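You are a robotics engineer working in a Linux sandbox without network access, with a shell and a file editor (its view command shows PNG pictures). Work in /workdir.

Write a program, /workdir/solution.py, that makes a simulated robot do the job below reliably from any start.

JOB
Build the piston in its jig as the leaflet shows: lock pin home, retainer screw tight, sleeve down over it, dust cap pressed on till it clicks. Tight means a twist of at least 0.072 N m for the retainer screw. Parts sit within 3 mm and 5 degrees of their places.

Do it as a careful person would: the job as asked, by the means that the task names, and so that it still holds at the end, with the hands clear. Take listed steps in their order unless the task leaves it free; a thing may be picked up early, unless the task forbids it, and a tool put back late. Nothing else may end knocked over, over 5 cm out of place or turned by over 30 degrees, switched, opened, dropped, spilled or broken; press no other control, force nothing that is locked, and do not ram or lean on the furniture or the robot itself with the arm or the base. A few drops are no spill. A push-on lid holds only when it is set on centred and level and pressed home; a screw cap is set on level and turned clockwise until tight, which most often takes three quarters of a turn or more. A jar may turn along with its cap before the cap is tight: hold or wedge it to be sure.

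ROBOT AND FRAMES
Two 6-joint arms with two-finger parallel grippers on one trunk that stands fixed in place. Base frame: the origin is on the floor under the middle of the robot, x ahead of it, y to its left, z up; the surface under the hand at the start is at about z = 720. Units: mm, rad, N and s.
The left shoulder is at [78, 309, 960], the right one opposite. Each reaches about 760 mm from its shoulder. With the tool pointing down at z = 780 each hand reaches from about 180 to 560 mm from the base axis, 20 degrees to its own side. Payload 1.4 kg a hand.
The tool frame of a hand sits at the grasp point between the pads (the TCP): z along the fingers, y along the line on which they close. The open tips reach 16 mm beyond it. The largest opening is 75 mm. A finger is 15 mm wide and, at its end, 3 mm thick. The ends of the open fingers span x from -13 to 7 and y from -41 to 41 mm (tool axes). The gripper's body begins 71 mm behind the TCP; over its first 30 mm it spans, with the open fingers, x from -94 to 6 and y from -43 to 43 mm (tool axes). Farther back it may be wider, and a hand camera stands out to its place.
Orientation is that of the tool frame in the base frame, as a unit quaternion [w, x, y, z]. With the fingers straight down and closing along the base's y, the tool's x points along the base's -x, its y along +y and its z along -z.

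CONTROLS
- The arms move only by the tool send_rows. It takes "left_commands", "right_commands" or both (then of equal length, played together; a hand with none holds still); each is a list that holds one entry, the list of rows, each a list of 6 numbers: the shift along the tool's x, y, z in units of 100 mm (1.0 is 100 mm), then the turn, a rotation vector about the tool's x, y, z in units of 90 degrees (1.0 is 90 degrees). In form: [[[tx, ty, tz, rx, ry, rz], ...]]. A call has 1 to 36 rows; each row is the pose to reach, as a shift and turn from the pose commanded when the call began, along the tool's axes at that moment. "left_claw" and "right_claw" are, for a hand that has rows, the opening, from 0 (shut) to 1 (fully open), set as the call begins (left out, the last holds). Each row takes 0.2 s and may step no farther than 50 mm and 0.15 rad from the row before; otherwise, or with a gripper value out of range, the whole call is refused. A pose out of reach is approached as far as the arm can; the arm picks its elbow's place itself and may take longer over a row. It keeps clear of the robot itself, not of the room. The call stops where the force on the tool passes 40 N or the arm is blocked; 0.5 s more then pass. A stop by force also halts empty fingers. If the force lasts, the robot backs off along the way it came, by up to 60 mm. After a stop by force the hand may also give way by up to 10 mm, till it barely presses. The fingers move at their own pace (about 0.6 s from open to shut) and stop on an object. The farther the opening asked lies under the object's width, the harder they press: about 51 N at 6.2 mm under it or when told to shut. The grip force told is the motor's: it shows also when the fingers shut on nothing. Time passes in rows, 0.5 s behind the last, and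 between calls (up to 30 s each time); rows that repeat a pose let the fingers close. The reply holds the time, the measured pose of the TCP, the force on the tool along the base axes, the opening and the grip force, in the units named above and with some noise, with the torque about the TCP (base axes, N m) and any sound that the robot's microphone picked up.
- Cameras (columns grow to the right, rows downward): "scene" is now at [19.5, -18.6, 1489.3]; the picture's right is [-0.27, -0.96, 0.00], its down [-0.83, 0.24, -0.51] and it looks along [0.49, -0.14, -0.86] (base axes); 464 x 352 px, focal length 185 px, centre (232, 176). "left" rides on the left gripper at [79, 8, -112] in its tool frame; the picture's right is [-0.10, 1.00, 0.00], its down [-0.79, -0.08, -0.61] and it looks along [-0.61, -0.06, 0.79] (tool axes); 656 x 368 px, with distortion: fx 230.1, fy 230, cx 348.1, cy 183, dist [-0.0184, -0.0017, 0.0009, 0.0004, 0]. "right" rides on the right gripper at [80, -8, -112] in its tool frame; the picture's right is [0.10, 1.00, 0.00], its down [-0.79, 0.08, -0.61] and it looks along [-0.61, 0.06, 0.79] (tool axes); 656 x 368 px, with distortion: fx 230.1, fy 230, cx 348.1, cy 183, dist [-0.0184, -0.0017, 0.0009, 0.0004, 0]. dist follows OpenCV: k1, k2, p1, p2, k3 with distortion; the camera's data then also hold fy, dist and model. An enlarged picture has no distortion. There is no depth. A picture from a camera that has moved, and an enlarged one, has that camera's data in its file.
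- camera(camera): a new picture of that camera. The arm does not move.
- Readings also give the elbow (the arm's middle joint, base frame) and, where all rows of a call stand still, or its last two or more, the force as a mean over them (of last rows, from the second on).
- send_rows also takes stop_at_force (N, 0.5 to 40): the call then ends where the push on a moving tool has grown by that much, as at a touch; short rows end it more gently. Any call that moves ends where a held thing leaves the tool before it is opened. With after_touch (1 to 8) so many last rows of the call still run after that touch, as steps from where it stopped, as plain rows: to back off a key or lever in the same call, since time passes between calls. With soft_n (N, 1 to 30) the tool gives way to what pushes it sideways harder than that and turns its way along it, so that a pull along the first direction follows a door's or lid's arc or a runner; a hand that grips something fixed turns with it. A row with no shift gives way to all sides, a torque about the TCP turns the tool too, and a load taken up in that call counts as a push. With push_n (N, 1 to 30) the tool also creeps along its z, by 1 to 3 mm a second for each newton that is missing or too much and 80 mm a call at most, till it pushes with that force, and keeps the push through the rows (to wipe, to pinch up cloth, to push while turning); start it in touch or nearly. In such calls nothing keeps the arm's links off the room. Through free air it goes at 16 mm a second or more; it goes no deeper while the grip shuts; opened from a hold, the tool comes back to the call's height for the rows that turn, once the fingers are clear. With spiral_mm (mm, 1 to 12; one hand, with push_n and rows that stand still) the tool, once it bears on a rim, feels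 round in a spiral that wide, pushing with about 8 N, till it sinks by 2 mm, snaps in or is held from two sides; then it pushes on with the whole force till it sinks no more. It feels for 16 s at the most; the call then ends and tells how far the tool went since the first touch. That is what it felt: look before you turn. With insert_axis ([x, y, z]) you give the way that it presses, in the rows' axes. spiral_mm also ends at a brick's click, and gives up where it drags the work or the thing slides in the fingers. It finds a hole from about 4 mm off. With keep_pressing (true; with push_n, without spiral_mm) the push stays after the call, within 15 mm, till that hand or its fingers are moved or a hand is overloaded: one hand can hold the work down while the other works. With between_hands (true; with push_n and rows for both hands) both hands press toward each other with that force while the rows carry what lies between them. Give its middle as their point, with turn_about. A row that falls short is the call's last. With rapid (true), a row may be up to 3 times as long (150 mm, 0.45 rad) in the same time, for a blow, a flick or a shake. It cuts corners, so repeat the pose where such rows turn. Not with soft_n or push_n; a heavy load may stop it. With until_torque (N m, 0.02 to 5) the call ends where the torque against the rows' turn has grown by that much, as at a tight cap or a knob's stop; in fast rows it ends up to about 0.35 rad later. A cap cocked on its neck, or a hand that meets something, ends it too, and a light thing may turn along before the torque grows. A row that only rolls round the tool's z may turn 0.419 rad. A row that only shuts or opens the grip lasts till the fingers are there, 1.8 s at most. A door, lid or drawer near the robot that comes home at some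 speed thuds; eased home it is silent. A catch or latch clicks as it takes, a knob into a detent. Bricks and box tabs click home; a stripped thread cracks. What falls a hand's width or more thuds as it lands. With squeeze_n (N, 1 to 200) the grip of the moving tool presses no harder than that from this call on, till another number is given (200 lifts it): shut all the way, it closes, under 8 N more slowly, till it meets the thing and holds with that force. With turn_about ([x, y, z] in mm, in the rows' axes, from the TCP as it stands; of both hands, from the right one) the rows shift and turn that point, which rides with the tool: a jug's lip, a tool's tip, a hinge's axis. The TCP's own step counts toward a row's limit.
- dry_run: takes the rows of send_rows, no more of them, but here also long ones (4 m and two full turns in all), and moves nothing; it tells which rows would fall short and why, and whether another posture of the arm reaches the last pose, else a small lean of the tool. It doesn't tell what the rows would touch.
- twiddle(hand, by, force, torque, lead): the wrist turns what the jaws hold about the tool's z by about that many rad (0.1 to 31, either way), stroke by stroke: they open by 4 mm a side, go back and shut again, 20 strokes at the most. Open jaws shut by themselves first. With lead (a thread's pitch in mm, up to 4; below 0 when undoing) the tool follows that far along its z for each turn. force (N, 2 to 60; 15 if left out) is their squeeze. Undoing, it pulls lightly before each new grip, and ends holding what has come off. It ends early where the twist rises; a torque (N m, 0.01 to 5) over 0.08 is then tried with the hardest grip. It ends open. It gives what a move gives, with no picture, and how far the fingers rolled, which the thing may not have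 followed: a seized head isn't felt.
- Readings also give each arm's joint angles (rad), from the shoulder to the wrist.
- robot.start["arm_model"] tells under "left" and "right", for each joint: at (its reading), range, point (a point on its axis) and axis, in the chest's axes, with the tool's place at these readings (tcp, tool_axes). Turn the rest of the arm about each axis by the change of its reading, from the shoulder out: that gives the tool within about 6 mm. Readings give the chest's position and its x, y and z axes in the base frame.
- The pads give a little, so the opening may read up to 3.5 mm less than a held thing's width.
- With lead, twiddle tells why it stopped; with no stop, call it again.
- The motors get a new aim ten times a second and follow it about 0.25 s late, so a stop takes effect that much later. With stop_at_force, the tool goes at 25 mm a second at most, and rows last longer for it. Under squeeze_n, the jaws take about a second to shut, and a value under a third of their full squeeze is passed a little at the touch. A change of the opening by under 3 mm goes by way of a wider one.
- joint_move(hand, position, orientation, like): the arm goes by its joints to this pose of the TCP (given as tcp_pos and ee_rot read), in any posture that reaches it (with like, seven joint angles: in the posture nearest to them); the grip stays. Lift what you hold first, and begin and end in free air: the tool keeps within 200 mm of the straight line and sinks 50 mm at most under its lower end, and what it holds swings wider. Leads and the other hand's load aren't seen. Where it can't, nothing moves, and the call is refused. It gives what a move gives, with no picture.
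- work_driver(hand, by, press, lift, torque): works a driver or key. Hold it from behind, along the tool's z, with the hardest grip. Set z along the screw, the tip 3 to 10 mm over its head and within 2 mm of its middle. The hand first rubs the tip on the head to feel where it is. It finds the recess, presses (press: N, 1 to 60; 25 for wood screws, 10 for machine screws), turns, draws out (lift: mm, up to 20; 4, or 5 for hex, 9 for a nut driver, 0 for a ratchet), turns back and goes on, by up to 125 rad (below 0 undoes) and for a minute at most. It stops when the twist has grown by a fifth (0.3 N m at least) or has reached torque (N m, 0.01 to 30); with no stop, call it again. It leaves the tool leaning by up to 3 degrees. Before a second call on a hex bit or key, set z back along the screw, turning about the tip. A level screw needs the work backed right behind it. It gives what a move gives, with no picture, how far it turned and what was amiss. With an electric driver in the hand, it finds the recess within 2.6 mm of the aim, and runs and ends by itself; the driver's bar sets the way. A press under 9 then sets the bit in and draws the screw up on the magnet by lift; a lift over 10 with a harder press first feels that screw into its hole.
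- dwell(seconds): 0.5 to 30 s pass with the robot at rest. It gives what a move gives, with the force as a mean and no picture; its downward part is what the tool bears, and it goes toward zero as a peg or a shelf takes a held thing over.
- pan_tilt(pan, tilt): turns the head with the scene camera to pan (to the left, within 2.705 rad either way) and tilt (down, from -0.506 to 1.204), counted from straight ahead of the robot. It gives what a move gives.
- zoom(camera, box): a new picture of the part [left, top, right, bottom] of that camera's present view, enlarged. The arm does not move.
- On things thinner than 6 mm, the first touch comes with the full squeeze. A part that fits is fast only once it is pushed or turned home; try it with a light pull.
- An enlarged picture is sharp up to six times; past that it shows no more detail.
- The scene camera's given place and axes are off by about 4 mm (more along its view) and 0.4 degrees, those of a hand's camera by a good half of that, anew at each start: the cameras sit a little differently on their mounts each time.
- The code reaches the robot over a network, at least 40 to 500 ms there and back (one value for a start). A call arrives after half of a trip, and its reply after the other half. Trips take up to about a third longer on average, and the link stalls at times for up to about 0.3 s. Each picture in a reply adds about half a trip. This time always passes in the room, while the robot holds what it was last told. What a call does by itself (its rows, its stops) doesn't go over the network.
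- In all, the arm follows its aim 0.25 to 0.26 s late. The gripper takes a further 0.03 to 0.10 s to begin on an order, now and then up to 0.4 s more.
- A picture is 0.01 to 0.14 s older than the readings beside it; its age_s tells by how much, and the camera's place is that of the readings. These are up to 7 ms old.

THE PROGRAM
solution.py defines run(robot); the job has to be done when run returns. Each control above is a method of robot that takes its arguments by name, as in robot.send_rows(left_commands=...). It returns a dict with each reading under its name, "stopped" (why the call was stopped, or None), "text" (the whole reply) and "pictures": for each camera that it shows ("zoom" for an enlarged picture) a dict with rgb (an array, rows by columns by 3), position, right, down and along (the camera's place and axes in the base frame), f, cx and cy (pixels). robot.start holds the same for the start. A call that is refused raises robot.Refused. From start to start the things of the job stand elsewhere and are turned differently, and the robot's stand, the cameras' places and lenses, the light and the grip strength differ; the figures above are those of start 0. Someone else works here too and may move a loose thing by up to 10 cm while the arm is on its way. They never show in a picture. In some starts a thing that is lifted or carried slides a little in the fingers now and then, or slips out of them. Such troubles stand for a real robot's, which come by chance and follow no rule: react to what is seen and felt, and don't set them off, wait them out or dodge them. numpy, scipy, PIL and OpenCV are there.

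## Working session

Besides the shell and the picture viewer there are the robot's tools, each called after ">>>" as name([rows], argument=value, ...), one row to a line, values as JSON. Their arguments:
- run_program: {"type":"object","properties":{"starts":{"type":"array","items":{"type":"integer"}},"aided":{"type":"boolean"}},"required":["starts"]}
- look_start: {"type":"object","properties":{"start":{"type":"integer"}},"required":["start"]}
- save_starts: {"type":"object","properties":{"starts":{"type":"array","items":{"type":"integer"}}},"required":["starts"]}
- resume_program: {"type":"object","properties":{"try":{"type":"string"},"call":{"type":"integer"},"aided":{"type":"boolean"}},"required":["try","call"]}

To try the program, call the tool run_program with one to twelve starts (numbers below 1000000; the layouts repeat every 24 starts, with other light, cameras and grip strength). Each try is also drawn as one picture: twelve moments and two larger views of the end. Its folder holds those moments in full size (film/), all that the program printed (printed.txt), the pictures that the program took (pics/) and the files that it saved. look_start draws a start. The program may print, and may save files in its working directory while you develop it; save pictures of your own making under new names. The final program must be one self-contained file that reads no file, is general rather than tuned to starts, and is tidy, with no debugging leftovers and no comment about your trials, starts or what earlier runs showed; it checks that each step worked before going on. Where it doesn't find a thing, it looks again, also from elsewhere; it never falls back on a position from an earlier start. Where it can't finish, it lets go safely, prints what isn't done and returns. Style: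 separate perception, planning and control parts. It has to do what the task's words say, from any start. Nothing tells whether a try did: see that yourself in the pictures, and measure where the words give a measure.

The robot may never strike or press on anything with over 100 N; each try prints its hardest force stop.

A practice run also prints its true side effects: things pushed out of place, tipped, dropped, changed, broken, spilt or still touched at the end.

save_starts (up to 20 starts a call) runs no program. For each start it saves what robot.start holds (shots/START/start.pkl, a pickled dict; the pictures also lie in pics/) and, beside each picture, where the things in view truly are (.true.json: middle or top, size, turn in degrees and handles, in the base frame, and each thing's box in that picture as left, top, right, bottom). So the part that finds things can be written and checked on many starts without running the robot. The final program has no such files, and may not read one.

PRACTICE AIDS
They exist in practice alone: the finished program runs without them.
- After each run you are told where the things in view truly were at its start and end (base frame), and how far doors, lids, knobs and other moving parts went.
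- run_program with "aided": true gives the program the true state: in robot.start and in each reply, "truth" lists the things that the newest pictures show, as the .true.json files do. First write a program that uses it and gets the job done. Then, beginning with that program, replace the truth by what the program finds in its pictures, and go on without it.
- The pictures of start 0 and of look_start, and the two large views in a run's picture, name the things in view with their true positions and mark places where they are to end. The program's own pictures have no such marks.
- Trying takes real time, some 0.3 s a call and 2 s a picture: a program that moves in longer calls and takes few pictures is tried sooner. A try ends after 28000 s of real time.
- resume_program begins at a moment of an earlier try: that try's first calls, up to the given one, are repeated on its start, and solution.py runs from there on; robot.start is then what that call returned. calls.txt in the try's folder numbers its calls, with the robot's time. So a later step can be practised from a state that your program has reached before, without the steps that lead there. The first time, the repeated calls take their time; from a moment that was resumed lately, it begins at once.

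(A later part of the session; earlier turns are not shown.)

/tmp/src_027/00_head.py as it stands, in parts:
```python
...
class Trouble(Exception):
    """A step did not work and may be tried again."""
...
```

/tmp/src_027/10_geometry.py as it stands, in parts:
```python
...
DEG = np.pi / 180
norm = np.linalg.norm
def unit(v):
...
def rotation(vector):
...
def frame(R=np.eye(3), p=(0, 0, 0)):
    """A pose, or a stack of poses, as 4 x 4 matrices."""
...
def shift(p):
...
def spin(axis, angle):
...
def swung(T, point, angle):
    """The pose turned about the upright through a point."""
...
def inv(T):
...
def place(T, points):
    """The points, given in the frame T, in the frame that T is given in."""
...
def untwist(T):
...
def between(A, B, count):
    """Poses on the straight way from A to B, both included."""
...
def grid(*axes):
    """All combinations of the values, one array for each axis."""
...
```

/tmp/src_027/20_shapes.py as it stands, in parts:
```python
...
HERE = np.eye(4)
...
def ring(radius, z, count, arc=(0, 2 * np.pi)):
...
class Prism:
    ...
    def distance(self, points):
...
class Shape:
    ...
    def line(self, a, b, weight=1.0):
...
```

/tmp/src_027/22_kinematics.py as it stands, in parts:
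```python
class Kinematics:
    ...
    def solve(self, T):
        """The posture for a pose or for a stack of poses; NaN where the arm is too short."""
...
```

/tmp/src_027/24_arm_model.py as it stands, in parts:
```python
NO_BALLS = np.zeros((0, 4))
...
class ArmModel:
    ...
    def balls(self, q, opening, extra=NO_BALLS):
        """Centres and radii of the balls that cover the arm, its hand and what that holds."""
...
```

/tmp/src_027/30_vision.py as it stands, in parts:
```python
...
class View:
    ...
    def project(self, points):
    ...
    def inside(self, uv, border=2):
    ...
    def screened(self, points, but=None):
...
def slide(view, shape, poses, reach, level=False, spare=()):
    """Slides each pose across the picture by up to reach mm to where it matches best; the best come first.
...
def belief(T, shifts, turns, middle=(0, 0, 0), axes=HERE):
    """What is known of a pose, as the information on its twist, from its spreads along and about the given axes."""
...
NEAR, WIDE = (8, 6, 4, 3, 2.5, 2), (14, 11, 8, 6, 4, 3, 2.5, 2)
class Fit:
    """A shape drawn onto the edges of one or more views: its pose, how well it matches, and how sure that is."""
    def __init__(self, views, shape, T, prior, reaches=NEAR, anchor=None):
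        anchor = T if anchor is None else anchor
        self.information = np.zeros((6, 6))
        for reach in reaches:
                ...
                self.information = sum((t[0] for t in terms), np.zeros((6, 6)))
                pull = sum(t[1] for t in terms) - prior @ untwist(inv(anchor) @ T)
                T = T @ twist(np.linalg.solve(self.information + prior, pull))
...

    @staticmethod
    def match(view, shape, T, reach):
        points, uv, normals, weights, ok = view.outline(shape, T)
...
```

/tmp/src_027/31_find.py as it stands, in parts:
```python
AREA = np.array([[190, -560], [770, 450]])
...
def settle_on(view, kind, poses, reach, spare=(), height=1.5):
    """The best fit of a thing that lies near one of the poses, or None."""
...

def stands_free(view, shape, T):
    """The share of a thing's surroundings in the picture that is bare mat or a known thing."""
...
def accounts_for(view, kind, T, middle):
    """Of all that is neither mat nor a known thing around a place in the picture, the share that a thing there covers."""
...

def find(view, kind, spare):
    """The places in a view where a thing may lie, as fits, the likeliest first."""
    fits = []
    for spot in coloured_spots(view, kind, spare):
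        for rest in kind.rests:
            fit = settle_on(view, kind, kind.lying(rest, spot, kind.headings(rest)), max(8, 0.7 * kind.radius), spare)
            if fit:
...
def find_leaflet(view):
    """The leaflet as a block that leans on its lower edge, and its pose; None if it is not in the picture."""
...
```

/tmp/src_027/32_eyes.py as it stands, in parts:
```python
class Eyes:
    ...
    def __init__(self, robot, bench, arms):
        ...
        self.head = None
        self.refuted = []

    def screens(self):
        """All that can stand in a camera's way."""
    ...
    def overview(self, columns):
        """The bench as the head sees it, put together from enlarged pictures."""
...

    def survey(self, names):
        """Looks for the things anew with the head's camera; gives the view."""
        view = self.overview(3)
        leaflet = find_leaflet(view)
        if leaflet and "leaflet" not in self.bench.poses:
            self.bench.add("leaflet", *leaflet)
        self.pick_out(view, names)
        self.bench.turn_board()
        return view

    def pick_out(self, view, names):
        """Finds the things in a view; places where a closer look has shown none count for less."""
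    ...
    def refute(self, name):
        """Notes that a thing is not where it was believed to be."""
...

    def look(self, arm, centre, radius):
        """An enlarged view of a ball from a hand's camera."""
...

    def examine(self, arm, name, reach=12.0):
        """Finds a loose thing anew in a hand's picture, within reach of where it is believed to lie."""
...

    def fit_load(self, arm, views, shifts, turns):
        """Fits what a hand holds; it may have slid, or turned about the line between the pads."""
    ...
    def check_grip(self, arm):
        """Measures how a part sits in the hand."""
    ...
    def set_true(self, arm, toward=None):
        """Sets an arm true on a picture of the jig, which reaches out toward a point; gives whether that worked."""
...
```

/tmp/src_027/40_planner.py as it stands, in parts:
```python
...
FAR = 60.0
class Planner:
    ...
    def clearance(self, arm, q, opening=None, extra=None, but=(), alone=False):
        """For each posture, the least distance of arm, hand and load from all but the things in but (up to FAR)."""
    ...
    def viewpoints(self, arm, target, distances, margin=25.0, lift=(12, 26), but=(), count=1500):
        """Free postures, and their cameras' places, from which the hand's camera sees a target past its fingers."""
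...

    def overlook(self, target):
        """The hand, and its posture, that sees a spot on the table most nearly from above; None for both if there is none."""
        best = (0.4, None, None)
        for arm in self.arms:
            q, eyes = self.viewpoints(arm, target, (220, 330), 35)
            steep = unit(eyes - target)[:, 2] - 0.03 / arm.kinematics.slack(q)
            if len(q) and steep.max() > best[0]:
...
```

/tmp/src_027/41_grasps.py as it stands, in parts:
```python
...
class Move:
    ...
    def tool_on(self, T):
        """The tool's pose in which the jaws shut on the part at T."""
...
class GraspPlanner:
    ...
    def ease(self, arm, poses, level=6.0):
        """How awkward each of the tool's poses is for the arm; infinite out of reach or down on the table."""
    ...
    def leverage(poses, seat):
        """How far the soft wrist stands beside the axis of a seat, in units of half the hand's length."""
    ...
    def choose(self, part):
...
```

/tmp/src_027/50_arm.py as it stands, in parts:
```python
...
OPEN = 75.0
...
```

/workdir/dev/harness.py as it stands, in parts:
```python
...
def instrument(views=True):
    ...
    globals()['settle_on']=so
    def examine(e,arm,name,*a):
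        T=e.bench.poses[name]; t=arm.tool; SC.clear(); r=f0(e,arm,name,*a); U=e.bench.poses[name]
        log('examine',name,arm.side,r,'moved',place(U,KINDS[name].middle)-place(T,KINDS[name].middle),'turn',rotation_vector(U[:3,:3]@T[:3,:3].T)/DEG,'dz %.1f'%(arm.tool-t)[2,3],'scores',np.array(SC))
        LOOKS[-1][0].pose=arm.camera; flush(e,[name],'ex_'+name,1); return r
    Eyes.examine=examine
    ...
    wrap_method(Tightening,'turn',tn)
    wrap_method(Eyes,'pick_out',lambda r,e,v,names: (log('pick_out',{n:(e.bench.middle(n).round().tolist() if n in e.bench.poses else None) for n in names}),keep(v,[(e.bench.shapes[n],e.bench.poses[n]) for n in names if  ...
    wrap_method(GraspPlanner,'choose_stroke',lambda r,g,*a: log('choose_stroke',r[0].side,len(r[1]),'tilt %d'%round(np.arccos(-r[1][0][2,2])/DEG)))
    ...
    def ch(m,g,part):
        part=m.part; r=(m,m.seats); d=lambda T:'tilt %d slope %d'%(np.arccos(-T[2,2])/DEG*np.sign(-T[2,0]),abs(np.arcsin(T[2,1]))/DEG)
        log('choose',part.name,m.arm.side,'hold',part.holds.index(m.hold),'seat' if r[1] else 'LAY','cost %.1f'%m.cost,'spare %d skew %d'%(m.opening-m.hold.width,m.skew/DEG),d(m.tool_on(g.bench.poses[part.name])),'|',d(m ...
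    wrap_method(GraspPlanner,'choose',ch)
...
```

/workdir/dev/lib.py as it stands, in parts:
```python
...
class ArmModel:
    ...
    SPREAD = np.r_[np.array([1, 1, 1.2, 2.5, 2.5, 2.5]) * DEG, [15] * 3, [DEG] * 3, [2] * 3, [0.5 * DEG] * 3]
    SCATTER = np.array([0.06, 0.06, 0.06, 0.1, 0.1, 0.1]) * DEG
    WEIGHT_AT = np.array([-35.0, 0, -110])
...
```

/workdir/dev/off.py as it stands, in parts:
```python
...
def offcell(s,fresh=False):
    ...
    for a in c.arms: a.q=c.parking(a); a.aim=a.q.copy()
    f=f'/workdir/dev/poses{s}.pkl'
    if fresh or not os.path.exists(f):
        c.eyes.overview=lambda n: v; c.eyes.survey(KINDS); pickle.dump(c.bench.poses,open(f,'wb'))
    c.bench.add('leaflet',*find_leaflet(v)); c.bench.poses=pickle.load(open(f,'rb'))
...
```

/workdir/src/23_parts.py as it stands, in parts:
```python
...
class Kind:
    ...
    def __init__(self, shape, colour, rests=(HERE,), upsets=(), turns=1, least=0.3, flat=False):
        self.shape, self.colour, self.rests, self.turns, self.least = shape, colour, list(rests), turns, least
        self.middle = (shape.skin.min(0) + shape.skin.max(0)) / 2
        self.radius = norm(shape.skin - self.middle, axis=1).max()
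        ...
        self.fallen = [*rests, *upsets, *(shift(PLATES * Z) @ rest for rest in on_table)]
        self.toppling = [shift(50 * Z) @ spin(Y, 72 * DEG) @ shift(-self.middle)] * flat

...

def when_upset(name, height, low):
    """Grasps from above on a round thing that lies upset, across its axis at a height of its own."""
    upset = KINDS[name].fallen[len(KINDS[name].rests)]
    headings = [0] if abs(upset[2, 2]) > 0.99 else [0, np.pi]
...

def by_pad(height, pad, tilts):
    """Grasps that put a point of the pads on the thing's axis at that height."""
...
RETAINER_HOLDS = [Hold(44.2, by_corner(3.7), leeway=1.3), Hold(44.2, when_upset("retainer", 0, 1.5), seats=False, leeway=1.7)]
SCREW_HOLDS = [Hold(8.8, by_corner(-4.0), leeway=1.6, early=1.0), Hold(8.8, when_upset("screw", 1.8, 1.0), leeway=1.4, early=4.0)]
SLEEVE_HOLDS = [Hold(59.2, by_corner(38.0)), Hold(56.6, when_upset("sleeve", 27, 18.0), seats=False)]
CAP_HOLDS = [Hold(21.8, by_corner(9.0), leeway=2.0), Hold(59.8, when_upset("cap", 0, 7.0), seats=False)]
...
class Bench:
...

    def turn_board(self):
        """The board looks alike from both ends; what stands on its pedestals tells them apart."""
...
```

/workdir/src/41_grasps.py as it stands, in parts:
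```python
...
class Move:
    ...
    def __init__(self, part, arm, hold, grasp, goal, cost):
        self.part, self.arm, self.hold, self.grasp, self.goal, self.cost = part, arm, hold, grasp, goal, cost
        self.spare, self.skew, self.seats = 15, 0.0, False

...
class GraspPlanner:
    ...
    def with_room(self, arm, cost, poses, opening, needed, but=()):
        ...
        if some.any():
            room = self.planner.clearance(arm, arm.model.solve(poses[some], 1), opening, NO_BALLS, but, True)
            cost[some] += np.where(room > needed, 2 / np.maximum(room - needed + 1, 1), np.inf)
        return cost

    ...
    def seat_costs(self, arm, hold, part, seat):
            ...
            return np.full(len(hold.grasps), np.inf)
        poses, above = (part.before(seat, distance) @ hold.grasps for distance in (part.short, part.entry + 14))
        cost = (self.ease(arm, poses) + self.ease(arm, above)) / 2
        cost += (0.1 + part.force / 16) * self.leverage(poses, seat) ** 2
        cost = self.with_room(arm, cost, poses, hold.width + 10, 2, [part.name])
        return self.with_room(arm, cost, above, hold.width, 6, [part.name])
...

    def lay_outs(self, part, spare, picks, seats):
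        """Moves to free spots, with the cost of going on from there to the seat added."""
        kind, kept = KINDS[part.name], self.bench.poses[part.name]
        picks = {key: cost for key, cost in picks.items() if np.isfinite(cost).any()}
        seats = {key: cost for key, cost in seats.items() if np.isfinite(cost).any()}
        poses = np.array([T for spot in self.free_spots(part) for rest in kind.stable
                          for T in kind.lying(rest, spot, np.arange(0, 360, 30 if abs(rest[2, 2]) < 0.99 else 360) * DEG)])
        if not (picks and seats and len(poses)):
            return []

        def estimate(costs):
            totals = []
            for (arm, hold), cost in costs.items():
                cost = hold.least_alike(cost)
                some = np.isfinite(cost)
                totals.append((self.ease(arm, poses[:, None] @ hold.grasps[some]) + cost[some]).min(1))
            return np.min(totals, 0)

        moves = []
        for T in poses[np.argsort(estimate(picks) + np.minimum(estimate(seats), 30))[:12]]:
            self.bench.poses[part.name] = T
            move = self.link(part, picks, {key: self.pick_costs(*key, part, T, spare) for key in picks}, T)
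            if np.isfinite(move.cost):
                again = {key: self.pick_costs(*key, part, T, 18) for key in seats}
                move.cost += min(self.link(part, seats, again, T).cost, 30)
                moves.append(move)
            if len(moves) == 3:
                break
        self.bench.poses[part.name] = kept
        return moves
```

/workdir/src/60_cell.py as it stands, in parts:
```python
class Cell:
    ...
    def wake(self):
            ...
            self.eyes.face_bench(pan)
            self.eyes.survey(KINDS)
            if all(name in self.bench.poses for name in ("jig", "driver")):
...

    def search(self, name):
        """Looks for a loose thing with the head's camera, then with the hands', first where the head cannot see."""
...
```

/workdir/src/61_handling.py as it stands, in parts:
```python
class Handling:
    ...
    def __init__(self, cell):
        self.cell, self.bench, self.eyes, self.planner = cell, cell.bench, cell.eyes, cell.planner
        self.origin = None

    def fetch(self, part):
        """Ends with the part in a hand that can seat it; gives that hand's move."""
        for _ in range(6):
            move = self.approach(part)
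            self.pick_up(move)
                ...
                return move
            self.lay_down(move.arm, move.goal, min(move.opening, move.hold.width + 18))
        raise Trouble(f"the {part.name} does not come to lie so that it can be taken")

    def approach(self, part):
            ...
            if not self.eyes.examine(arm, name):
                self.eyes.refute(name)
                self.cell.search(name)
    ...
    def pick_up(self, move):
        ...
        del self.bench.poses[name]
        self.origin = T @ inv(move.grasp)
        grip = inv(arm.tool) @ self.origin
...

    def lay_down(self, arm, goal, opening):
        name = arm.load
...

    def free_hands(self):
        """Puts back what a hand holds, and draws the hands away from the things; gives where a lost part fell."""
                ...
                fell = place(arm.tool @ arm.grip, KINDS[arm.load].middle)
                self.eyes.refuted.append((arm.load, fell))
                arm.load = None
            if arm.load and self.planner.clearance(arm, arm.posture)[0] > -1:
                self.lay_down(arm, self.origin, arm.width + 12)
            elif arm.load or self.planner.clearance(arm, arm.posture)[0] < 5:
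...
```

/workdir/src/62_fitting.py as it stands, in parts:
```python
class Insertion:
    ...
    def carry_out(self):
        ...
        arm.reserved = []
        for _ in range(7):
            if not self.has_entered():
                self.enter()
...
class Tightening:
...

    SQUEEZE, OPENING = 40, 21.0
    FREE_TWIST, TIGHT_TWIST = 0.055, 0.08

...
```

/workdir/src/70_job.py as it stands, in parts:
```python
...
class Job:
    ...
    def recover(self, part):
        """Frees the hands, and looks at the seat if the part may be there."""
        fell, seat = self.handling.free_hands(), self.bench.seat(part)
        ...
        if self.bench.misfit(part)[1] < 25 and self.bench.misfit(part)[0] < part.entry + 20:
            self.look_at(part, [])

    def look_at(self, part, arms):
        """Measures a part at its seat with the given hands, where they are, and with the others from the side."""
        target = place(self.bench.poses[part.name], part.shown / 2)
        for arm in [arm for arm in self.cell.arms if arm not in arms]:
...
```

```bash
cd /workdir; cat > /tmp/e2.py <<'EOF'
import sys; sys.path.insert(0,'/workdir/dev')
from ed import *
sub('23_parts.py',
('''        self.shape, self.colour, self.rests, self.turns, self.least = shape, colour, list(rests), turns, least
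''','''        self.shape, self.colour, self.rests, self.upsets, self.turns, self.least = shape, colour, rests, upsets, turns, least
'''),
('upset = KINDS[name].fallen[len(KINDS[name].rests)]','upset = KINDS[name].upsets[0]'),
('''    def turn_board(self):''','''    def gap(self, name, T):
        """How far a thing at T is from touching the table or another thing; negative where it would be inside one."""
        points = place(T, np.vstack([self.shapes[name].skin, self.shapes[name].spots]))
        return min([points[:, 2].min() - TABLE] + [prism.distance(points).min() for prism in self.prisms([name])])

    def turn_board(self):'''),
)
sub('30_vision.py',
('''        anchor = T if anchor is None else anchor
''','''        self.anchor = T if anchor is None else anchor
'''),
('untwist(inv(anchor) @ T)','untwist(inv(self.anchor) @ T)'),
)
sub('31_find.py',
('''def stands_free(''','''def leaned(view, kind, fit):
    """The best fit among other leans and distances, for a thing that may have fallen against another."""
    for step in (24, 12, 5):
        middle = place(fit.pose, kind.middle)
        turns = rotation(np.vstack([ring(step * DEG, 0, 8), np.zeros(3)]))
        places = middle + np.outer([-step / 3, 0, step / 3], unit(middle - view.eye))
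        starts = (frame(turns[:, None], places) @ shift(-middle) @ fit.pose).reshape(-1, 4, 4)
        fits = [Fit([view], kind.shape, T, belief(T, 5, 0.08, kind.middle), WIDE) for T in slide(view, kind.shape, starts, 8)[:6]]
        fit = max(fits, key=lambda f: f.score, default=fit)
    return Fit([view], kind.shape, fit.pose, belief(fit.pose, 1, 0.02, kind.middle))


def stands_free('''),
('''def find(view, kind, spare):
    """The places in a view where a thing may lie, as fits, the likeliest first."""''','''def find(view, kind, rests, spare):
    """The places in a view where a thing may lie in one of the rests, as fits, the likeliest first."""'''),
('        for rest in kind.rests:\n','        for rest in rests:\n'),
)
sub('32_eyes.py',
('''        self.refuted = []
''','''        self.refuted, self.last_seen = [], {}
'''),
('''    def survey(self, names):
        """Looks for the things anew with the head's camera; gives the view."""
        view = self.overview(3)
        leaflet = find_leaflet(view)
        if leaflet and "leaflet" not in self.bench.poses:
            self.bench.add("leaflet", *leaflet)
        self.pick_out(view, names)
        self.bench.turn_board()
        return view
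''','''    def survey(self):
        """Looks for all things with the head's camera."""
        view, bench = self.overview(3), self.bench
        leaflet = find_leaflet(view)
        bench.poses.clear()
        if leaflet:
            bench.add("leaflet", *leaflet)
        for name, kind in KINDS.items():
            self.pick_out(view, name, kind.rests)
        bench.turn_board()

    def survey_again(self):
        """Looks whether the loose things are still in their places, and finds those that are not; gives the view."""
        view, bench = self.overview(3), self.bench
        for name in [name for name in ("board", *PARTS) if name in bench.poses and name not in bench.mounted]:
            kind, T, view.screens = KINDS[name], bench.poses[name], self.screens()
            fit = settle_on(view, kind, T[None], 6, height=3)
            if fit and fit.seen > 0.7 and fit.score < kind.least + 0.08:
                del bench.poses[name]
                self.pick_out(view, name, kind.rests)
                bench.poses.setdefault(name, T)
        bench.turn_board()
        return view
'''),
)
cut('32_eyes.py','    def pick_out(','    def look(','''    def pick_out(self, view, name, rests):
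        """Looks for a thing in a view; places where a closer look has shown none count for less."""
        kind, view.screens = KINDS[name], self.screens()
        spare = [thing for thing in view.screens if thing[0] is not self.bench.shapes["board"] or name not in PARTS]
        fits = find(view, kind, rests, spare)
        for fit, (refuted, point) in itertools.product(fits, self.refuted):
            if refuted == name and norm(place(fit.pose, kind.middle) - point) < 15:
                fit.score *= 0.6
        best = max(fits, key=lambda f: f.score, default=None)
        if best and best.score > kind.least:
            self.bench.poses[name] = best.pose

    def forget(self, name, refuted=False):
        """Notes that a thing has to be looked for; refuted says that it is not where it was believed to be."""
        if name in self.bench.poses:
            self.last_seen[name] = self.bench.middle(name)
            self.refuted += [(name, self.last_seen[name])] * refuted
            del self.bench.poses[name]

''')
cut('32_eyes.py','    def examine(','    def fit_load(','''    def examine(self, arm, name, fallen=False):
        """Finds a loose thing anew in a hand's picture, near where it is believed to lie; a fallen one may lie any way."""
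        kind, T, middle = KINDS[name], self.bench.poses[name], self.bench.middle(name)
        reach = 25 if fallen else 12
        view = self.look(arm, middle, kind.radius + reach)

        def merit(fit):
            unborne = np.clip(abs(self.bench.gap(name, fit.pose)) - 4, 0, 6)
            return fit.score + 0.5 * accounts_for(view, kind, fit.pose, middle) - 0.02 * unborne

        turns = np.arange(-21, 22, 3) * DEG if len(kind.headings(T)) > 1 else np.zeros(1)
        options = [(settle_on(view, kind, swung(T, middle, turns), reach, height=4), 0.04 * (not fallen))]
        if fallen or not options[0][0] or options[0][0].score < 0.55:
            others = [kind.lying(rest, middle, kind.headings(rest)) for rest in kind.fallen] + [swung(T, middle, turns + np.pi)]
            options += [(settle_on(view, kind, poses, reach, height=4), 0) for poses in others]
        ranked = sorted(((merit(fit) + bias, fit) for fit, bias in options if fit), key=lambda item: -item[0])
        ranked += [(merit(fit) - 0.07, fit) for fit in [leaned(view, kind, fit) for _, fit in ranked[:4 * fallen]]]
        fit = max((item for item in ranked if item[1].score > 0.28), key=lambda item: item[0], default=(0, None))[1]
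        if fit:
            self.take_in(arm, name, fit)
        return fit

    def refine(self, arm, name):
        """A last look at a loose thing from close by; it counts only if it nearly bears out what is believed."""
        kind, T, middle = KINDS[name], self.bench.poses[name], self.bench.middle(name)
        view = self.look(arm, middle, kind.radius + 5)
        prior = belief(T, 1.5, 0.015, kind.middle)
        fit = max((Fit([view], kind.shape, start, prior, WIDE) for start in [T, *slide(view, kind.shape, T[None], 4, True)]),
                  key=lambda f: f.score)
        if fit.score > 0.28 and fit.seen > 0.4 and norm(place(fit.pose, kind.middle) - middle) < 5:
            self.take_in(arm, name, fit)
        return fit

    def take_in(self, arm, name, fit):
        """Notes where a hand has seen a thing. Its height is known, so a small error in that is the arm's."""
        middle = KINDS[name].middle
        sunk = shift(np.clip(place(fit.anchor, middle) - place(fit.pose, middle), -4, 4) * Z)
        arm.model.set_true(arm.posture, sunk @ arm.tool)
        self.bench.poses[name] = sunk @ fit.pose

''')
sub('40_planner.py',
('''    @staticmethod
    def within_range(''','''    def risk(self, arm, q, opening):
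        """A cost for postures near to the things that a touch would upset; their places are known only from afar."""
        centres, radii = arm.model.balls(q, opening)
        prisms = self.bench.prisms([name for name in self.bench.poses if name not in ("driver", "leaflet")])
        gaps = np.min([(prism.distance(centres) - radii).min(1) for prism in prisms], 0, initial=FAR)
        return 6 * np.exp(-np.maximum(gaps, 0) / 6)

    @staticmethod
    def within_range('''),
('''    def overlook(self, target):
        """The hand, and its posture, that sees a spot on the table most nearly from above; None for both if there is none."""
        best = (0.4, None, None)
        for arm in self.arms:
            q, eyes = self.viewpoints(arm, target, (220, 330), 35)
''','''    def overlook(self, target, distances, but=()):
        """The hand, and its posture, that sees a spot on the table most nearly from above; None for both if there is none."""
        best = (0.3, None, None)
        for arm in self.arms:
            q, eyes = self.viewpoints(arm, target, distances, 35, but=but)
'''),
)
sub('41_grasps.py',
('self.spare, self.skew, self.seats = 15, 0.0, False','self.spare, self.skew, self.seats, self.topples = 15, 0.0, False, False'),
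('''            room = self.planner.clearance(arm, arm.model.solve(poses[some], 1), opening, NO_BALLS, but, True)
            cost[some] += np.where(room > needed, 2 / np.maximum(room - needed + 1, 1), np.inf)
''','''            q = arm.model.solve(poses[some], 1)
            room = self.planner.clearance(arm, q, opening, NO_BALLS, but, True)
            cost[some] += np.where(room > needed, 2 / np.maximum(room - needed + 1, 1) + self.planner.risk(arm, q, opening), np.inf)
'''),
('for distance in (part.short, part.entry + 14))','for distance in (part.short + hold.early, part.entry + 14))'),
('''        cost += (0.1 + part.force / 16) * self.leverage(poses, seat) ** 2
''','''        cost += (0.1 + part.force / 16) * self.leverage(poses, seat) ** 2 + hold.early / 2
'''),
)
cut('41_grasps.py','    def lay_outs(',None,'''    def lay_outs(self, part, spare, picks, seats):
        """Moves to free spots, with the cost of going on from there to the seat added."""
        kind, kept = KINDS[part.name], self.bench.poses[part.name]
        picks = {key: cost for key, cost in picks.items() if np.isfinite(cost).any()}
        seats = {key: cost for key, cost in seats.items() if np.isfinite(cost).any()}
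        lays = [(rest, rest) for rest in kind.stable] + [(pose, HERE) for pose in kind.toppling if kept[2, 2] < 0]
        lays = np.array([[kind.lying(pose, spot, heading * DEG) for pose in lay] for spot in self.free_spots(part) for lay in lays
                         for heading in range(0, 360, 30 if abs(lay[0][2, 2]) < 0.99 else 360)])
        if not (picks and seats and len(lays)):
            return []

        def estimate(costs, poses):
            totals = []
            for (arm, hold), cost in costs.items():
                cost = hold.least_alike(cost)
                some = np.isfinite(cost)
                totals.append((self.ease(arm, poses[:, None] @ hold.grasps[some]) + cost[some]).min(1))
            return np.min(totals, 0)

        moves = []
        for T, rest in lays[np.argsort(estimate(picks, lays[:, 0]) + np.minimum(estimate(seats, lays[:, 1]), 30))[:12]]:
            self.bench.poses[part.name] = T
            move = self.link(part, picks, {key: self.pick_costs(*key, part, T, spare) for key in picks}, T)
            if np.isfinite(move.cost):
                self.bench.poses[part.name] = rest
                again = {key: self.pick_costs(*key, part, rest, 18) for key in seats}
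                move.cost += min(self.link(part, seats, again, rest).cost, 30)
                move.topples = not np.allclose(T, rest)
                moves.append(move)
            if len(moves) == 3:
                break
        self.bench.poses[part.name] = kept
        return moves

    def letting_go(self, move, goal):
        """The tool's pose that sets a part down at the goal, or as nearly so as it still can after a slide in the fingers."""
        arm, kind = move.arm, KINDS[move.part.name]
        tools = between(goal @ inv(arm.grip), goal @ move.grasp, 4)
        tools = shift(np.outer(kind.lowest(goal) - kind.lowest(tools @ arm.grip), Z)) @ tools
        room = np.minimum(self.planner.clearance(arm, arm.model.solve(tools), extra=NO_BALLS, alone=True), 0)
        return shift(min(-room.max(), 8) * Z) @ tools[room.argmax()]
''')
sub('60_cell.py',('self.eyes.survey(KINDS)','self.eyes.survey()'))
cut('60_cell.py','    def search(',None,'''    def overlook(self, target, distances, but=()):
        """Brings a hand over a spot on the table; gives that hand, if one can get there."""
        arm, q = self.planner.overlook(target, distances, but)
        if arm:
            self.park(arm.other)
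            if arm.width < OPEN - 1:
                arm.set_jaws(OPEN)
            self.go(arm, q)
        return arm

    def search(self, name):
        """Looks for a loose thing with the head's camera, then with the hands', first where the head cannot see."""
        bench, eyes, kind = self.bench, self.eyes, KINDS[name]
        self.park_both()
        view = overview = eyes.survey_again()
        x, y = grid(*(np.arange(low, high, 20.0) for low, high in AREA.T))
        spots = np.c_[x, y, np.full(len(x), TABLE + 8)]
        near = norm(spots[:, None] - spots[::3], axis=2) < 90
        chance = np.where(view.screened(spots), 10.0, 1.0) * (np.min([p.distance(spots + 5 * Z) for p in bench.prisms()], 0) > 0)
        chance *= 1 + 19 * (norm(spots - eyes.last_seen.get(name, 0), axis=1) < 160)
        for _ in range(14):
            eyes.pick_out(view, name, kind.fallen)
            if name in bench.poses:
                arm = self.overlook(bench.middle(name), (170, 240), [name])
                if not arm or eyes.examine(arm, name, fallen=True):
                    return
                eyes.forget(name, refuted=True)
                if view is not overview:
                    view = overview
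                    continue
            around = near[:, (chance @ near).argmax()]
            target = np.average(spots[around], 0, chance[around] + 1e-9)
            chance[around] *= 0.5
            arm = self.overlook(target, (220, 330))
            if arm:
                view = eyes.look(arm, target, 130)
                chance[view.inside(view.project(spots), 30) & ~view.screened(spots) & (norm(spots - target, axis=1) < 150)] *= 0.05
        raise Trouble(f"the {name} is not to be found")
''')
sub('61_handling.py',
('        self.origin = None\n','        self.move, self.origin = None, None\n'),
('for _ in range(6):\n            move = self.approach','for _ in range(7):\n            move = self.approach'),
('''            self.lay_down(move.arm, move.goal, min(move.opening, move.hold.width + 18))
''','''            self.lay_down(move, move.goal)
            if move.topples:
                self.eyes.forget(move.part.name)
'''),
('self.eyes.refute(name)','self.eyes.forget(name, refuted=True)'),
('self.origin = T @ inv(move.grasp)','self.move, self.origin = move, T @ inv(move.grasp)'),
('''                self.eyes.refuted.append((arm.load, fell))
''','''                self.eyes.last_seen[arm.load] = np.r_[fell[:2], TABLE]
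'''),
('self.lay_down(arm, self.origin, arm.width + 12)','self.lay_down(self.move, self.origin)'),
)
cut('61_handling.py','    def lay_down(','    def free_hands(','''    def lay_down(self, move, goal):
        arm, grasps = move.arm, self.cell.grasps
        self.cell.go(arm, arm.reach_for(shift(grasps.LIFT * Z) @ grasps.letting_go(move, goal)), 150)
        self.eyes.check_grip(arm)
        arm.line(shift(-Z) @ grasps.letting_go(move, goal), 30, False)
        self.let_go(arm, min(move.opening, move.hold.width + 18))
        self.bench.poses[move.part.name] = goal

''')
sub('62_fitting.py',('SQUEEZE, OPENING = 40, 21.0','SQUEEZE, OPENING = 46, 21.0'),('0.055, 0.08','0.06, 0.06'))
sub('70_job.py',
('''        """Frees the hands, and looks at the seat if the part may be there."""''','''        """Frees the hands, and looks at the seat if the part may be there; elsewhere it has to be looked for."""'''),
('''            self.look_at(part, [])

''','''            self.look_at(part, [])
        else:
            self.eyes.forget(part.name)

'''))
sub('dev/harness.py',
('''    wrap_method(Eyes,'pick_out',lambda r,e,v,names: (log('pick_out',{n:(e.bench.middle(n).round().tolist() if n in e.bench.poses else None) for n in names}),keep(v,[(e.bench.shapes[n],e.bench.poses[n]) for n in names if n in e.bench.poses],'search')))''',
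'''    wrap_method(Eyes,'pick_out',lambda r,e,v,n,rests: PX.clock>20 and (log('pick_out',n,*([e.bench.middle(n).round(),e.bench.poses[n][:3,2]] if n in e.bench.poses else [None])),keep(v,[(e.bench.shapes[n],e.bench.poses[n])] if n in e.bench.poses else [],'search_'+n)))
    wrap_method(Eyes,'survey',lambda r,e: log('survey',{n:e.bench.middle(n).round().tolist() for n in KINDS if n in e.bench.poses}))'''),
('def examine(e,arm,name,*a):','def examine(e,arm,name,**a):'),
('r=f0(e,arm,name,*a);','r=f0(e,arm,name,**a);'),
("log('examine',name,arm.side,r,'moved'","log('examine',name,arm.side,a or '',r and round(r.score,2),'at',e.bench.middle(name),U[:3,2],'moved'"),
("flush(e,[name],'ex_'+name,1)","flush(e,[name],('st_' if a else 'ex_')+name,1)"),
("'seat' if r[1] else 'LAY'","'seat' if r[1] else 'TOPPLE' if m.topples else 'LAY'"),
)
sub('dev/off.py',('c.eyes.survey(KINDS)','c.eyes.survey()'))
EOF
python3 /tmp/e2.py && python3 build.py lib && cd dev && time python3 t9.py 1 4 10
```

```text
start 1
  rod      r h0 seat cost 3.5 open 17 skew 0 | pick tilt -34/slope 1 slack 0.55 | put tilt 40/slope 0 slack 1.21 0.4s
  pin      r h0 LAY  cost 6.9 open 18 skew 0 | pick tilt 4/slope 0 slack 0.90 | put tilt 6/slope 0 slack 0.53 1.3s
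  pin      r h0 seat cost 4.2 open 18 skew 0 | pick tilt 9/slope 0 slack 0.58 | put tilt 14/slope 0 slack 0.91 0.4s
  seal     r h0 seat cost 1.9 open 17 skew 0 | pick tilt 20/slope 0 slack 1.21 | put tilt 19/slope 0 slack 0.69 0.4s
  retainer r h0 seat cost 2.6 open 18 skew 0 | pick tilt 19/slope 0 slack 1.12 | put tilt 19/slope 0 slack 0.67 0.3s
  screw    r h0 seat cost 3.7 open 18 skew 0 | pick tilt 45/slope 0 slack 0.52 | put tilt 45/slope 0 slack 1.25 0.2s
  strokes right 15 tilt 19/slope 0 slack 0.28 6 tilt 19/slope 0 slack 0.60
  sleeve   r h0 seat cost 2.3 open 15 skew 0 | pick tilt 25/slope 0 slack 0.45 | put tilt 25/slope 0 slack 0.87 0.4s
  cap      r h0 seat cost 2.3 open 17 skew 0 | pick tilt 25/slope 0 slack 1.27 | put tilt 25/slope 0 slack 0.83 0.5s
start 4
  rod      l h1 LAY  cost 16.3 open 34 skew -38 | pick tilt 44/slope 0 slack 0.25 | put tilt 44/slope 0 slack 0.63 1.1s
  rod      r h0 seat cost 4.3 open 17 skew 0 | pick tilt -37/slope 0 slack 0.71 | put tilt 48/slope 0 slack 0.54 0.4s
  pin      l h0 seat cost 3.8 open 18 skew 0 | pick tilt 26/slope 0 slack 1.06 | put tilt 36/slope 0 slack 0.57 0.4s
  seal     r h0 seat cost 1.9 open 17 skew 0 | pick tilt 19/slope 0 slack 0.94 | put tilt 19/slope 0 slack 0.80 0.4s
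  retainer r h0 seat cost 2.6 open 18 skew 0 | pick tilt 14/slope 0 slack 1.03 | put tilt 14/slope 0 slack 0.59 0.4s
  screw    r h0 seat cost 3.4 open 18 skew 0 | pick tilt 34/slope 0 slack 0.90 | put tilt 35/slope 0 slack 1.27 0.4s
  strokes right 15 tilt 10/slope 0 slack 0.24 6 tilt 14/slope 0 slack 0.56
  sleeve   l h0 seat cost 3.5 open 15 skew 0 | pick tilt 40/slope 0 slack 0.81 | put tilt 40/slope 0 slack 0.64 0.4s
  cap      r h0 seat cost 2.6 open 17 skew 0 | pick tilt 30/slope 0 slack 0.58 | put tilt 30/slope 0 slack 1.07 0.4s
start 10
  rod      l h0 seat cost 4.7 open 17 skew 0 | pick tilt -31/slope 0 slack 0.41 | put tilt 56/slope 0 slack 0.49 0.3s
  pin      r h0 seat cost 6.7 open 18 skew 0 | pick tilt 12/slope 9 slack 0.33 | put tilt 14/slope 0 slack 0.85 0.2s
  seal     r h0 seat cost 2.0 open 17 skew 0 | pick tilt 19/slope 0 slack 0.90 | put tilt 19/slope 0 slack 0.78 0.4s
  retainer r h0 seat cost 2.7 open 18 skew 0 | pick tilt 19/slope 0 slack 0.74 | put tilt 19/slope 0 slack 0.77 0.4s
  screw    r h0 seat cost 4.1 open 18 skew 0 | pick tilt 24/slope 0 slack 0.85 | put tilt 25/slope 0 slack 0.95 0.4s
  strokes right 15 tilt 14/slope 0 slack 0.30 6 tilt 14/slope 0 slack 0.52
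  sleeve   l h0 seat cost 1.9 open 15 skew 0 | pick tilt 20/slope 0 slack 0.69 | put tilt 19/slope 0 slack 0.76 0.5s
  cap      l h0 seat cost 2.7 open 17 skew 0 | pick tilt 35/slope 0 slack 0.71 | put tilt 35/slope 0 slack 1.21 0.2s
real	0m13.638s
user	0m13.257s
sys	0m0.508s
```

```bash
cd /workdir/dev; cat > t24.py <<'EOF'
"""plans from upset poses"""
from t9 import *
rng=np.random.default_rng(int(sys.argv[1])); names=sys.argv[3:]; cells={}
for name in names:
  p=PARTS[name]; kind=KINDS[name]
  for up in (kind.upsets or kind.rests[:1]):
    for trial in range(int(sys.argv[2])):
        s=int(rng.integers(12)); c=offcell(s); b=c.bench; g=c.grasps
        for n,q in PARTS.items():
            if n==name: break
            b.poses[n]=b.seat(q); b.mount(q)
        a=b.middle(name); j=b.poses['jig'][:3,3]
        while True:
            spot=a+(j-a)*rng.uniform(0,1)+rng.normal(0,30,3); T=kind.lying(up,spot,rng.uniform(0,6.28))
            pts=place(T,kind.shape.skin)
            if min(x.distance(pts).min() for x in b.prisms([name]))>0: break
        near=min(x.distance(pts).min() for x in b.prisms([name]))
        b.poses[name]=T; out=[]; t0=time.time()
        for k in range(5):
            try: m=g.choose(p)
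            except Trouble as e: out.append('NONE'); break
            d=lambda T:'%d'%(np.arccos(-T[2,2])/DEG*np.sign(-T[2,0]))
            out.append('%s%s h%d %s %s>%s %.0f'%('' if m.part is p else m.part.name+' ',m.arm.side[0],m.part.holds.index(m.hold),'seat' if m.seats else 'TOP' if m.topples else 'lay(%d)'%(np.arccos(m.goal[2,2])/DEG),d(m.tool_on(b.poses[m.part.name])),d(m.goal@m.grasp),m.cost))
            if m.seats: break
            b.poses[m.part.name]=kind.lying(HERE,m.goal[:3,3],0) if m.topples else m.goal
        print(name,'%d'%(np.arccos(up[2,2])/DEG),s,spot[:2].round(),'near %d'%near,' | '.join(out),'%.0fs'%(time.time()-t0),flush=True)
EOF
(python3 t24.py 1 10 seal retainer cap > /tmp/o1 2>&1 &) ; python3 t24.py 2 12 screw sleeve; sleep 5; cat /tmp/o1
```

```text
screw 80 10 [ 495. -126.] near 37 r h1 seat 25>-54 10 1s
screw 80 3 [361.  10.] near 29 l h1 seat -15>65 10 2s
screw 80 3 [369.  29.] near 23 r h1 seat -5>75 8 0s
screw 80 1 [ 566. -274.] near 1 r h1 seat 4>85 15 1s
screw 80 6 [515. -31.] near 0 NONE 1s
screw 80 8 [ 528. -268.] near 45 r h1 seat 0>80 9 0s
screw 80 10 [491. -84.] near 9 r h1 lay(80) -10>-10 14 | l h1 seat 50>-29 7 4s
screw 80 1 [ 664. -253.] near 30 r h1 seat 50>-29 8 0s
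screw 80 11 [ 497. -225.] near 42 r h1 seat 50>-29 7 0s
screw 80 10 [528. -74.] near 5 NONE 1s
screw 80 0 [489. -80.] near 1 NONE 1s
screw 80 10 [515. -98.] near 23 r h1 seat 4>85 10 1s
sleeve 87 3 [295.  27.] near 127 r h0 seat -42>45 6 0s
sleeve 87 2 [519. -45.] near 18 l h1 lay(0) 48>-42 6 | r h0 seat 14>14 2 3s
sleeve 87 7 [ 389. -122.] near 33 l h0 seat -37>50 6 0s
sleeve 87 0 [554. 123.] near 18 l h1 lay(87) 19>19 7 | r h0 seat -42>45 5 2s
seal 180 5 [ 423. -267.] near 21 NONE 5s
seal 180 6 [ 390. -173.] near 2 r h1 lay(180) 19>19 34 | NONE 18s/workdir/dev/t24.py:23: RuntimeWarning: invalid value encountered in arccos
  out.append('%s%s h%d %s %s>%s %.0f'%('' if m.part is p else m.part.name+' ',m.arm.side[0],m.part.holds.index(m.hold),'seat' if m.seats else 'TOP' if m.topples else 'lay(%d)'%(np.arccos(m.goal[2,2])/DEG),d(m.tool_on(b.poses[m.part.name])),d(m.goal@m.grasp),m.cost))
Traceback (most recent call last):
  File "/workdir/dev/t24.py", line 23, in <module>
    out.append('%s%s h%d %s %s>%s %.0f'%('' if m.part is p else m.part.name+' ',m.arm.side[0],m.part.holds.index(m.hold),'seat' if m.seats else 'TOP' if m.topples else 'lay(%d)'%(np.arccos(m.goal[2,2])/DEG),d(m.tool_on(b.poses[m.part.name])),d(m.goal@m.grasp),m.cost))
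                                                                                                                                                                        ~~~~~~~~~^^~~~~~~~~~~~~~~~~~~~~~~~~~~~
ValueError: cannot convert float NaN to integer
```

```bash
cd /workdir/dev; cat /tmp/o1; cat > t25.py <<'EOF'
from t9 import *
c=offcell(5); b=c.bench; g=c.grasps
for name in ('seal','retainer','cap'):
    p=PARTS[name]; kind=KINDS[name]; h=p.holds[1]; kept=b.poses[name]
    T=kind.lying(kind.upsets[0],[380,-50],0.); b.poses[name]=T
    for arm in c.arms[1:]:
        pc=h.least_alike(g.pick_costs(arm,h,p,T,18)); print(name,'pick',pc[::36])
        best=np.full(len(pc),np.inf); be=best.copy()
        for hd in range(0,360,30):
            U=kind.lying(kind.toppling[0],[380,-50],hd*DEG); b.poses[name]=U
            best=np.minimum(best,h.least_alike(g.pick_costs(arm,h,p,U,18))); be=np.minimum(be,h.least_alike(g.ease(arm,U@h.grasps)))
        print(' top',best[::36],'\n ease',be[::36])
    b.poses[name]=kept
EOF
python3 t25.py
```

```text
seal 180 5 [ 423. -267.] near 21 NONE 5s
seal 180 6 [ 390. -173.] near 2 r h1 lay(180) 19>19 34 | NONE 18s
seal 180 3 [490. -68.] near 6 r h1 lay(179) 34>35 34 | NONE 14s
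seal pick [ inf  inf  inf 3.96 2.93 2.62 2.49 2.44 2.3  2.21 2.14 2.13 2.15 2.19 4.75 4.82 4.93 7.47  inf]
 top [ inf  inf  inf  inf  inf  inf  inf  inf  inf  inf  inf  inf  inf  inf  inf  inf  inf  inf 2.31] 
 ease [1.83  inf  inf  inf  inf  inf  inf  inf  inf  inf  inf  inf  inf  inf  inf  inf  inf  inf 1.43]
retainer pick [ inf  inf  inf  inf 2.95 2.64 2.49 2.42 2.29 2.22 2.18 2.34 2.58 2.9  5.8  7.27 7.35 7.46  inf]
 top [ inf  inf  inf  inf  inf  inf  inf  inf  inf  inf  inf  inf  inf  inf  inf  inf  inf  inf 2.31] 
 ease [1.82  inf  inf  inf  inf  inf  inf  inf  inf  inf  inf  inf  inf  inf  inf  inf  inf  inf 1.43]
cap pick [ inf  inf  inf 2.33 1.67 1.39 1.25 1.17 1.11 1.08 1.07 1.09 1.15 1.21 1.36 1.46 1.59 1.86  inf]
 top [inf inf inf inf inf inf inf inf inf inf inf inf inf inf inf inf inf inf 2.4] 
 ease [1.82  inf  inf  inf  inf  inf  inf  inf  inf  inf  inf  inf  inf  inf  inf  inf  inf  inf 1.43]
```

```bash
cd /workdir; cat > /tmp/e3.py <<'EOF'
import sys; sys.path.insert(0,'/workdir/dev')
from ed import *
sub('23_parts.py',('shift(50 * Z) @ spin(Y, 72 * DEG)','shift(51.5 * Z) @ spin(Y, 74 * DEG)'))
cut('23_parts.py','def when_upset(','def by_pad(','''def when_upset(name, height, low, headings=(0,)):
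    """Grasps from above on a round thing that lies upset, over a height of its own axis and turned from that axis."""
    upset = KINDS[name].upsets[0]
    grasps = np.vstack([spin(Z, heading * DEG) @ by_corner(low, range(-35, 51, 5)) for heading in headings])
    return inv(upset) @ shift(place(upset, height * Z) * [1, 1, 0]) @ grasps


''')
sub('23_parts.py',
('''Hold(8.8, when_upset("screw", 1.8, 1.0), leeway=1.4, early=4.0)]''','''
               Hold(8.8, when_upset("screw", 1.8, 1.0, (0, 180)), leeway=1.4, early=4.0),
               Hold(4.9, when_upset("screw", -6.8, 0.7, (0, 180)), seats=False, leeway=1.4),
               Hold(15.3, when_upset("screw", -3.7, 0.7, (90, 270)), seats=False, leeway=1.4)]'''),
('early=1.0), \n','early=1.0),\n'),
('when_upset("sleeve", 27, 18.0)','when_upset("sleeve", 27, 18.0, (0, 180))'))
sub('dev/t24.py',('np.arccos(m.goal[2,2])','np.arccos(np.clip(m.goal[2,2],-1,1))'),('np.arccos(-T[2,2])','np.arccos(np.clip(-T[2,2],-1,1))'))
EOF
python3 /tmp/e3.py; python3 build.py lib; cd dev; (python3 t24.py 1 10 seal retainer cap > /tmp/o1 2>&1 &) ; python3 t24.py 2 14 screw sleeve; sleep 25; cat /tmp/o1
```

```text
screw 80 10 [ 495. -126.] near 37 r h1 seat 25>-54 10 4s
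screw 80 3 [361.  10.] near 29 l h1 seat -15>65 10 5s
screw 80 3 [369.  29.] near 23 r h1 seat -5>75 8 1s
screw 80 1 [ 566. -274.] near 1 r h1 seat 4>85 15 2s
screw 80 6 [515. -31.] near 0 NONE 3s
screw 80 8 [ 528. -268.] near 45 r h1 seat 0>80 9 1s
screw 80 10 [491. -84.] near 9 r h1 lay(80) -10>-10 14 | l h1 seat 50>-29 7 13s
screw 80 1 [ 664. -253.] near 30 r h1 seat 50>-29 8 0s
screw 80 11 [ 497. -225.] near 42 r h1 seat 50>-29 7 1s
screw 80 10 [528. -74.] near 5 r h3 lay(80) 1>1 12 | l h1 seat 50>-29 7 6s
screw 80 0 [489. -80.] near 1 NONE 2s
screw 80 10 [515. -98.] near 23 r h1 seat 4>85 10 4s
screw 80 3 [278. -32.] near 59 l h1 seat -10>70 8 2s
screw 80 2 [ 462. -265.] near 38 r h3 lay(80) 0>0 12 | l h1 seat -34>45 7 7s
sleeve 87 2 [542. 294.] near 174 l h1 lay(87) 4>4 7 | l h0 seat -42>45 4 1s
sleeve 87 5 [460.  44.] near 0 r h1 lay(87) 25>25 7 | l h0 seat -42>45 4 3s
sleeve 87 4 [534. 151.] near 7 l h0 seat -42>45 5 0s
sleeve 87 2 [480. -39.] near 7 r h1 lay(87) 25>25 6 | l h0 seat -42>45 4 2s
sleeve 87 11 [521. 114.] near 4 l h0 seat -42>45 5 0s
sleeve 87 3 [348.  22.] near 71 r h0 seat -42>45 5 0s
sleeve 87 6 [359. 139.] near 41 l h0 seat -42>45 5 0s
sleeve 87 4 [473. 231.] near 55 l h1 lay(0) 50>-37 5 | r h0 seat 19>19 2 3s
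sleeve 87 11 [626. 146.] near 4 l h1 lay(0) 50>-37 7 | r h0 seat 19>19 2 3s
sleeve 87 2 [481. -35.] near 2 r h1 lay(87) 19>19 6 | l h0 seat -42>45 4 3s
sleeve 87 9 [504.  54.] near 1 l h1 lay(0) 50>-37 5 | r h0 seat 14>14 2 4s
sleeve 87 9 [492.  80.] near 20 l h0 seat -42>45 5 1s
sleeve 87 5 [366.  72.] near 11 l h0 seat -42>45 5 1s
sleeve 87 1 [600. -94.] near 9 r h1 lay(87) 24>14 8 | r h0 seat -42>45 5 2s
sleeve 180 10 [448. 238.] near 26 l h1 lay(87) -42>49 8 | r h0 seat -37>50 5 2s
sleeve 180 5 [413. 111.] near 49 r h1 lay(87) -42>50 8 | l h0 seat -42>45 4 3s
sleeve 180 10 [390. 210.] near 0 l h1 lay(87) -42>50 8 | r h0 seat -37>50 5 3s
sleeve 180 11 [512. 246.] near 86 l h1 lay(87) -42>50 8 | r h0 seat -42>45 4 2s
sleeve 180 11 [512.  -4.] near 3 r h1 lay(87) -42>50 8 | l h0 seat -42>45 4 1s
sleeve 180 7 [ 416. -134.] near 11 r h1 lay(87) -42>49 7 | l h0 seat -42>45 5 4s
sleeve 180 5 [389.  95.] near 33 r h1 lay(87) -42>50 8 | l h0 seat -42>45 4 3s
sleeve 180 5 [387. -62.] near 1 r h1 lay(87) -42>50 7 | l h0 seat -42>45 4 3s
sleeve 180 3 [311.  65.] near 115 l h1 lay(87) -42>50 7 | r h0 seat -42>45 4 2s
sleeve 180 4 [482. 117.] near 0 l h1 lay(87) -42>50 9 | r h0 seat -42>45 5 2s
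sleeve 180 10 [400. 288.] near 77 l h1 lay(87) -42>50 8 | r h0 seat -37>50 5 1s
sleeve 180 11 [524. 156.] near 7 l h1 lay(87) -42>50 8 | r h0 seat -42>45 4 1s
sleeve 180 5 [403.  88.] near 27 r h1 lay(87) -42>50 8 | l h0 seat -42>45 4 3s
sleeve 180 7 [ 395. -123.] near 32 r h1 lay(87) -42>50 7 | l h0 seat -42>45 5 3s
seal 180 5 [ 423. -267.] near 21 l h1 TOP 49>-56 8 | r h0 seat 25>25 3 4s
seal 180 6 [ 390. -173.] near 2 l h1 TOP 50>-55 9 | l h0 seat 30>30 4 4s
seal 180 3 [490. -68.] near 6 r h1 TOP 49>-55 8 | l h0 seat 30>30 4 3s
seal 180 6 [ 381. -1seal 180 6 [ 380. -274.] near 6 r h1 lay(180) 19>19 34 | NONE 33s
seal 180 0 [ 549. -294.] near 41 r h1 lay(180) 25>25 34 | NONE 30s
seal 180 2 [ 377. -294.] near 10 NONE 14s
seal 180 3 [561. -80.] near 38 r h1 lay(179) 35>35 34 | NONE 24s
seal 180 8 [ 506. -242.] near 3 r h1 lay(180) 19>19 34 | NONE 30s
 l h1 TOP 50>-56 8 | l h0 seat 19>19 4 3s
seal 180 8 [ 506. -242.] near 3 r h1 TOP 50>-56 10 | r h0 seat 25>25 3 4s
seal 180 7 [ 447. -253.] near 13 l h1 TOP 50>-55 9 | r h0 seat 25>25 3 4s
retainer 180 7 [ 471. -264.] near 16 r h1 TOP 50>-55 11 | r h0 seat 25>25 3 3s
retainer 180 10 [ 435. -123.] near 5 l h1 TOP 49>-56 10 | l h0 seat 19>19 3 3s
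retainer 180 8 [ 538. -257.] near 2 r h1 TOP 50>-56 8 | r h0 seat 19>19 3 4s
retainer 180 8 [ 526. -240.] near 2 r h1 TOP 50>-55 16 | r h0 seat 19>19 3 17s
retainer 180 4 [ 523. -217.] near 25 r h1 TOP 50>-56 8 | r h0 seat 14>14 3 3s
retainer 180 7 [ 518. -263.] near 35 r h1 TOP 50>-56 10 | r h0 seat 25>25 3 3s
retainer 180 10 [ 449. -303.] near 0 r h1 TOP 49>-55 13 | l h0 seat 19>19 3 10s
retainer 180 1 [ 572. -289.] near 2 r h1 lay(180) 25>25 35 | l h1 TOP 50>-55 8 | r h0 seat 25>25 3 13s
retainer 180 1 [ 530. -351.] near 5 r h1 TOP 50>-56 10 | r h0 seat 19>19 3 1s
retainer 180 9 [ 518. -270.] near 26 r h1 TOP 50>-55 8 | r h0 seat 19>19 3 3s
cap 180 0 [570. 149.] near 36 l h1 TOP 50>-55 6 | r h0 seat 19>19 2 5s
cap 180 11 [358. 184.] near 99 l h1 TOP 50>-55 7 | r h0 seat 25>25 2 5s
cap 180 11 [437. 148.] near 38 l h1 TOP 49>-56 6 | r h0 seat 25>25 2 5s
cap 180 4 [421.  94.] near 1 l h1 TOP 50>-55 6 | r h0 seat 25>25 2 4s
cap 180 4 [527.  -0.] near 4 l h1 TOP 50>-55 6 | r h0 seat 25>25 2 3s
cap 180 8 [398. 124.] near 68 l h1 TOP 49>-56 6 | r h0 seat 19>19 2 3s
cap 180 11 [453. 163.] near 53 l h1 TOP 49>-56 6 | r h0 seat 25>25 2 3s
cap 180 5 [512. -47.] near 8 l h1 TOP 49>-55 7 | r h0 seat 19>19 2 3s
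cap 180 11 [354. 198.] near 112 l h1 TOP 49>-55 7 | r h0 seat 25>25 2 3s
cap 180 11 [504. -21.] near 2 l h1 TOP 50>-55 6 | r h0 seat 25>25 2 2s
```

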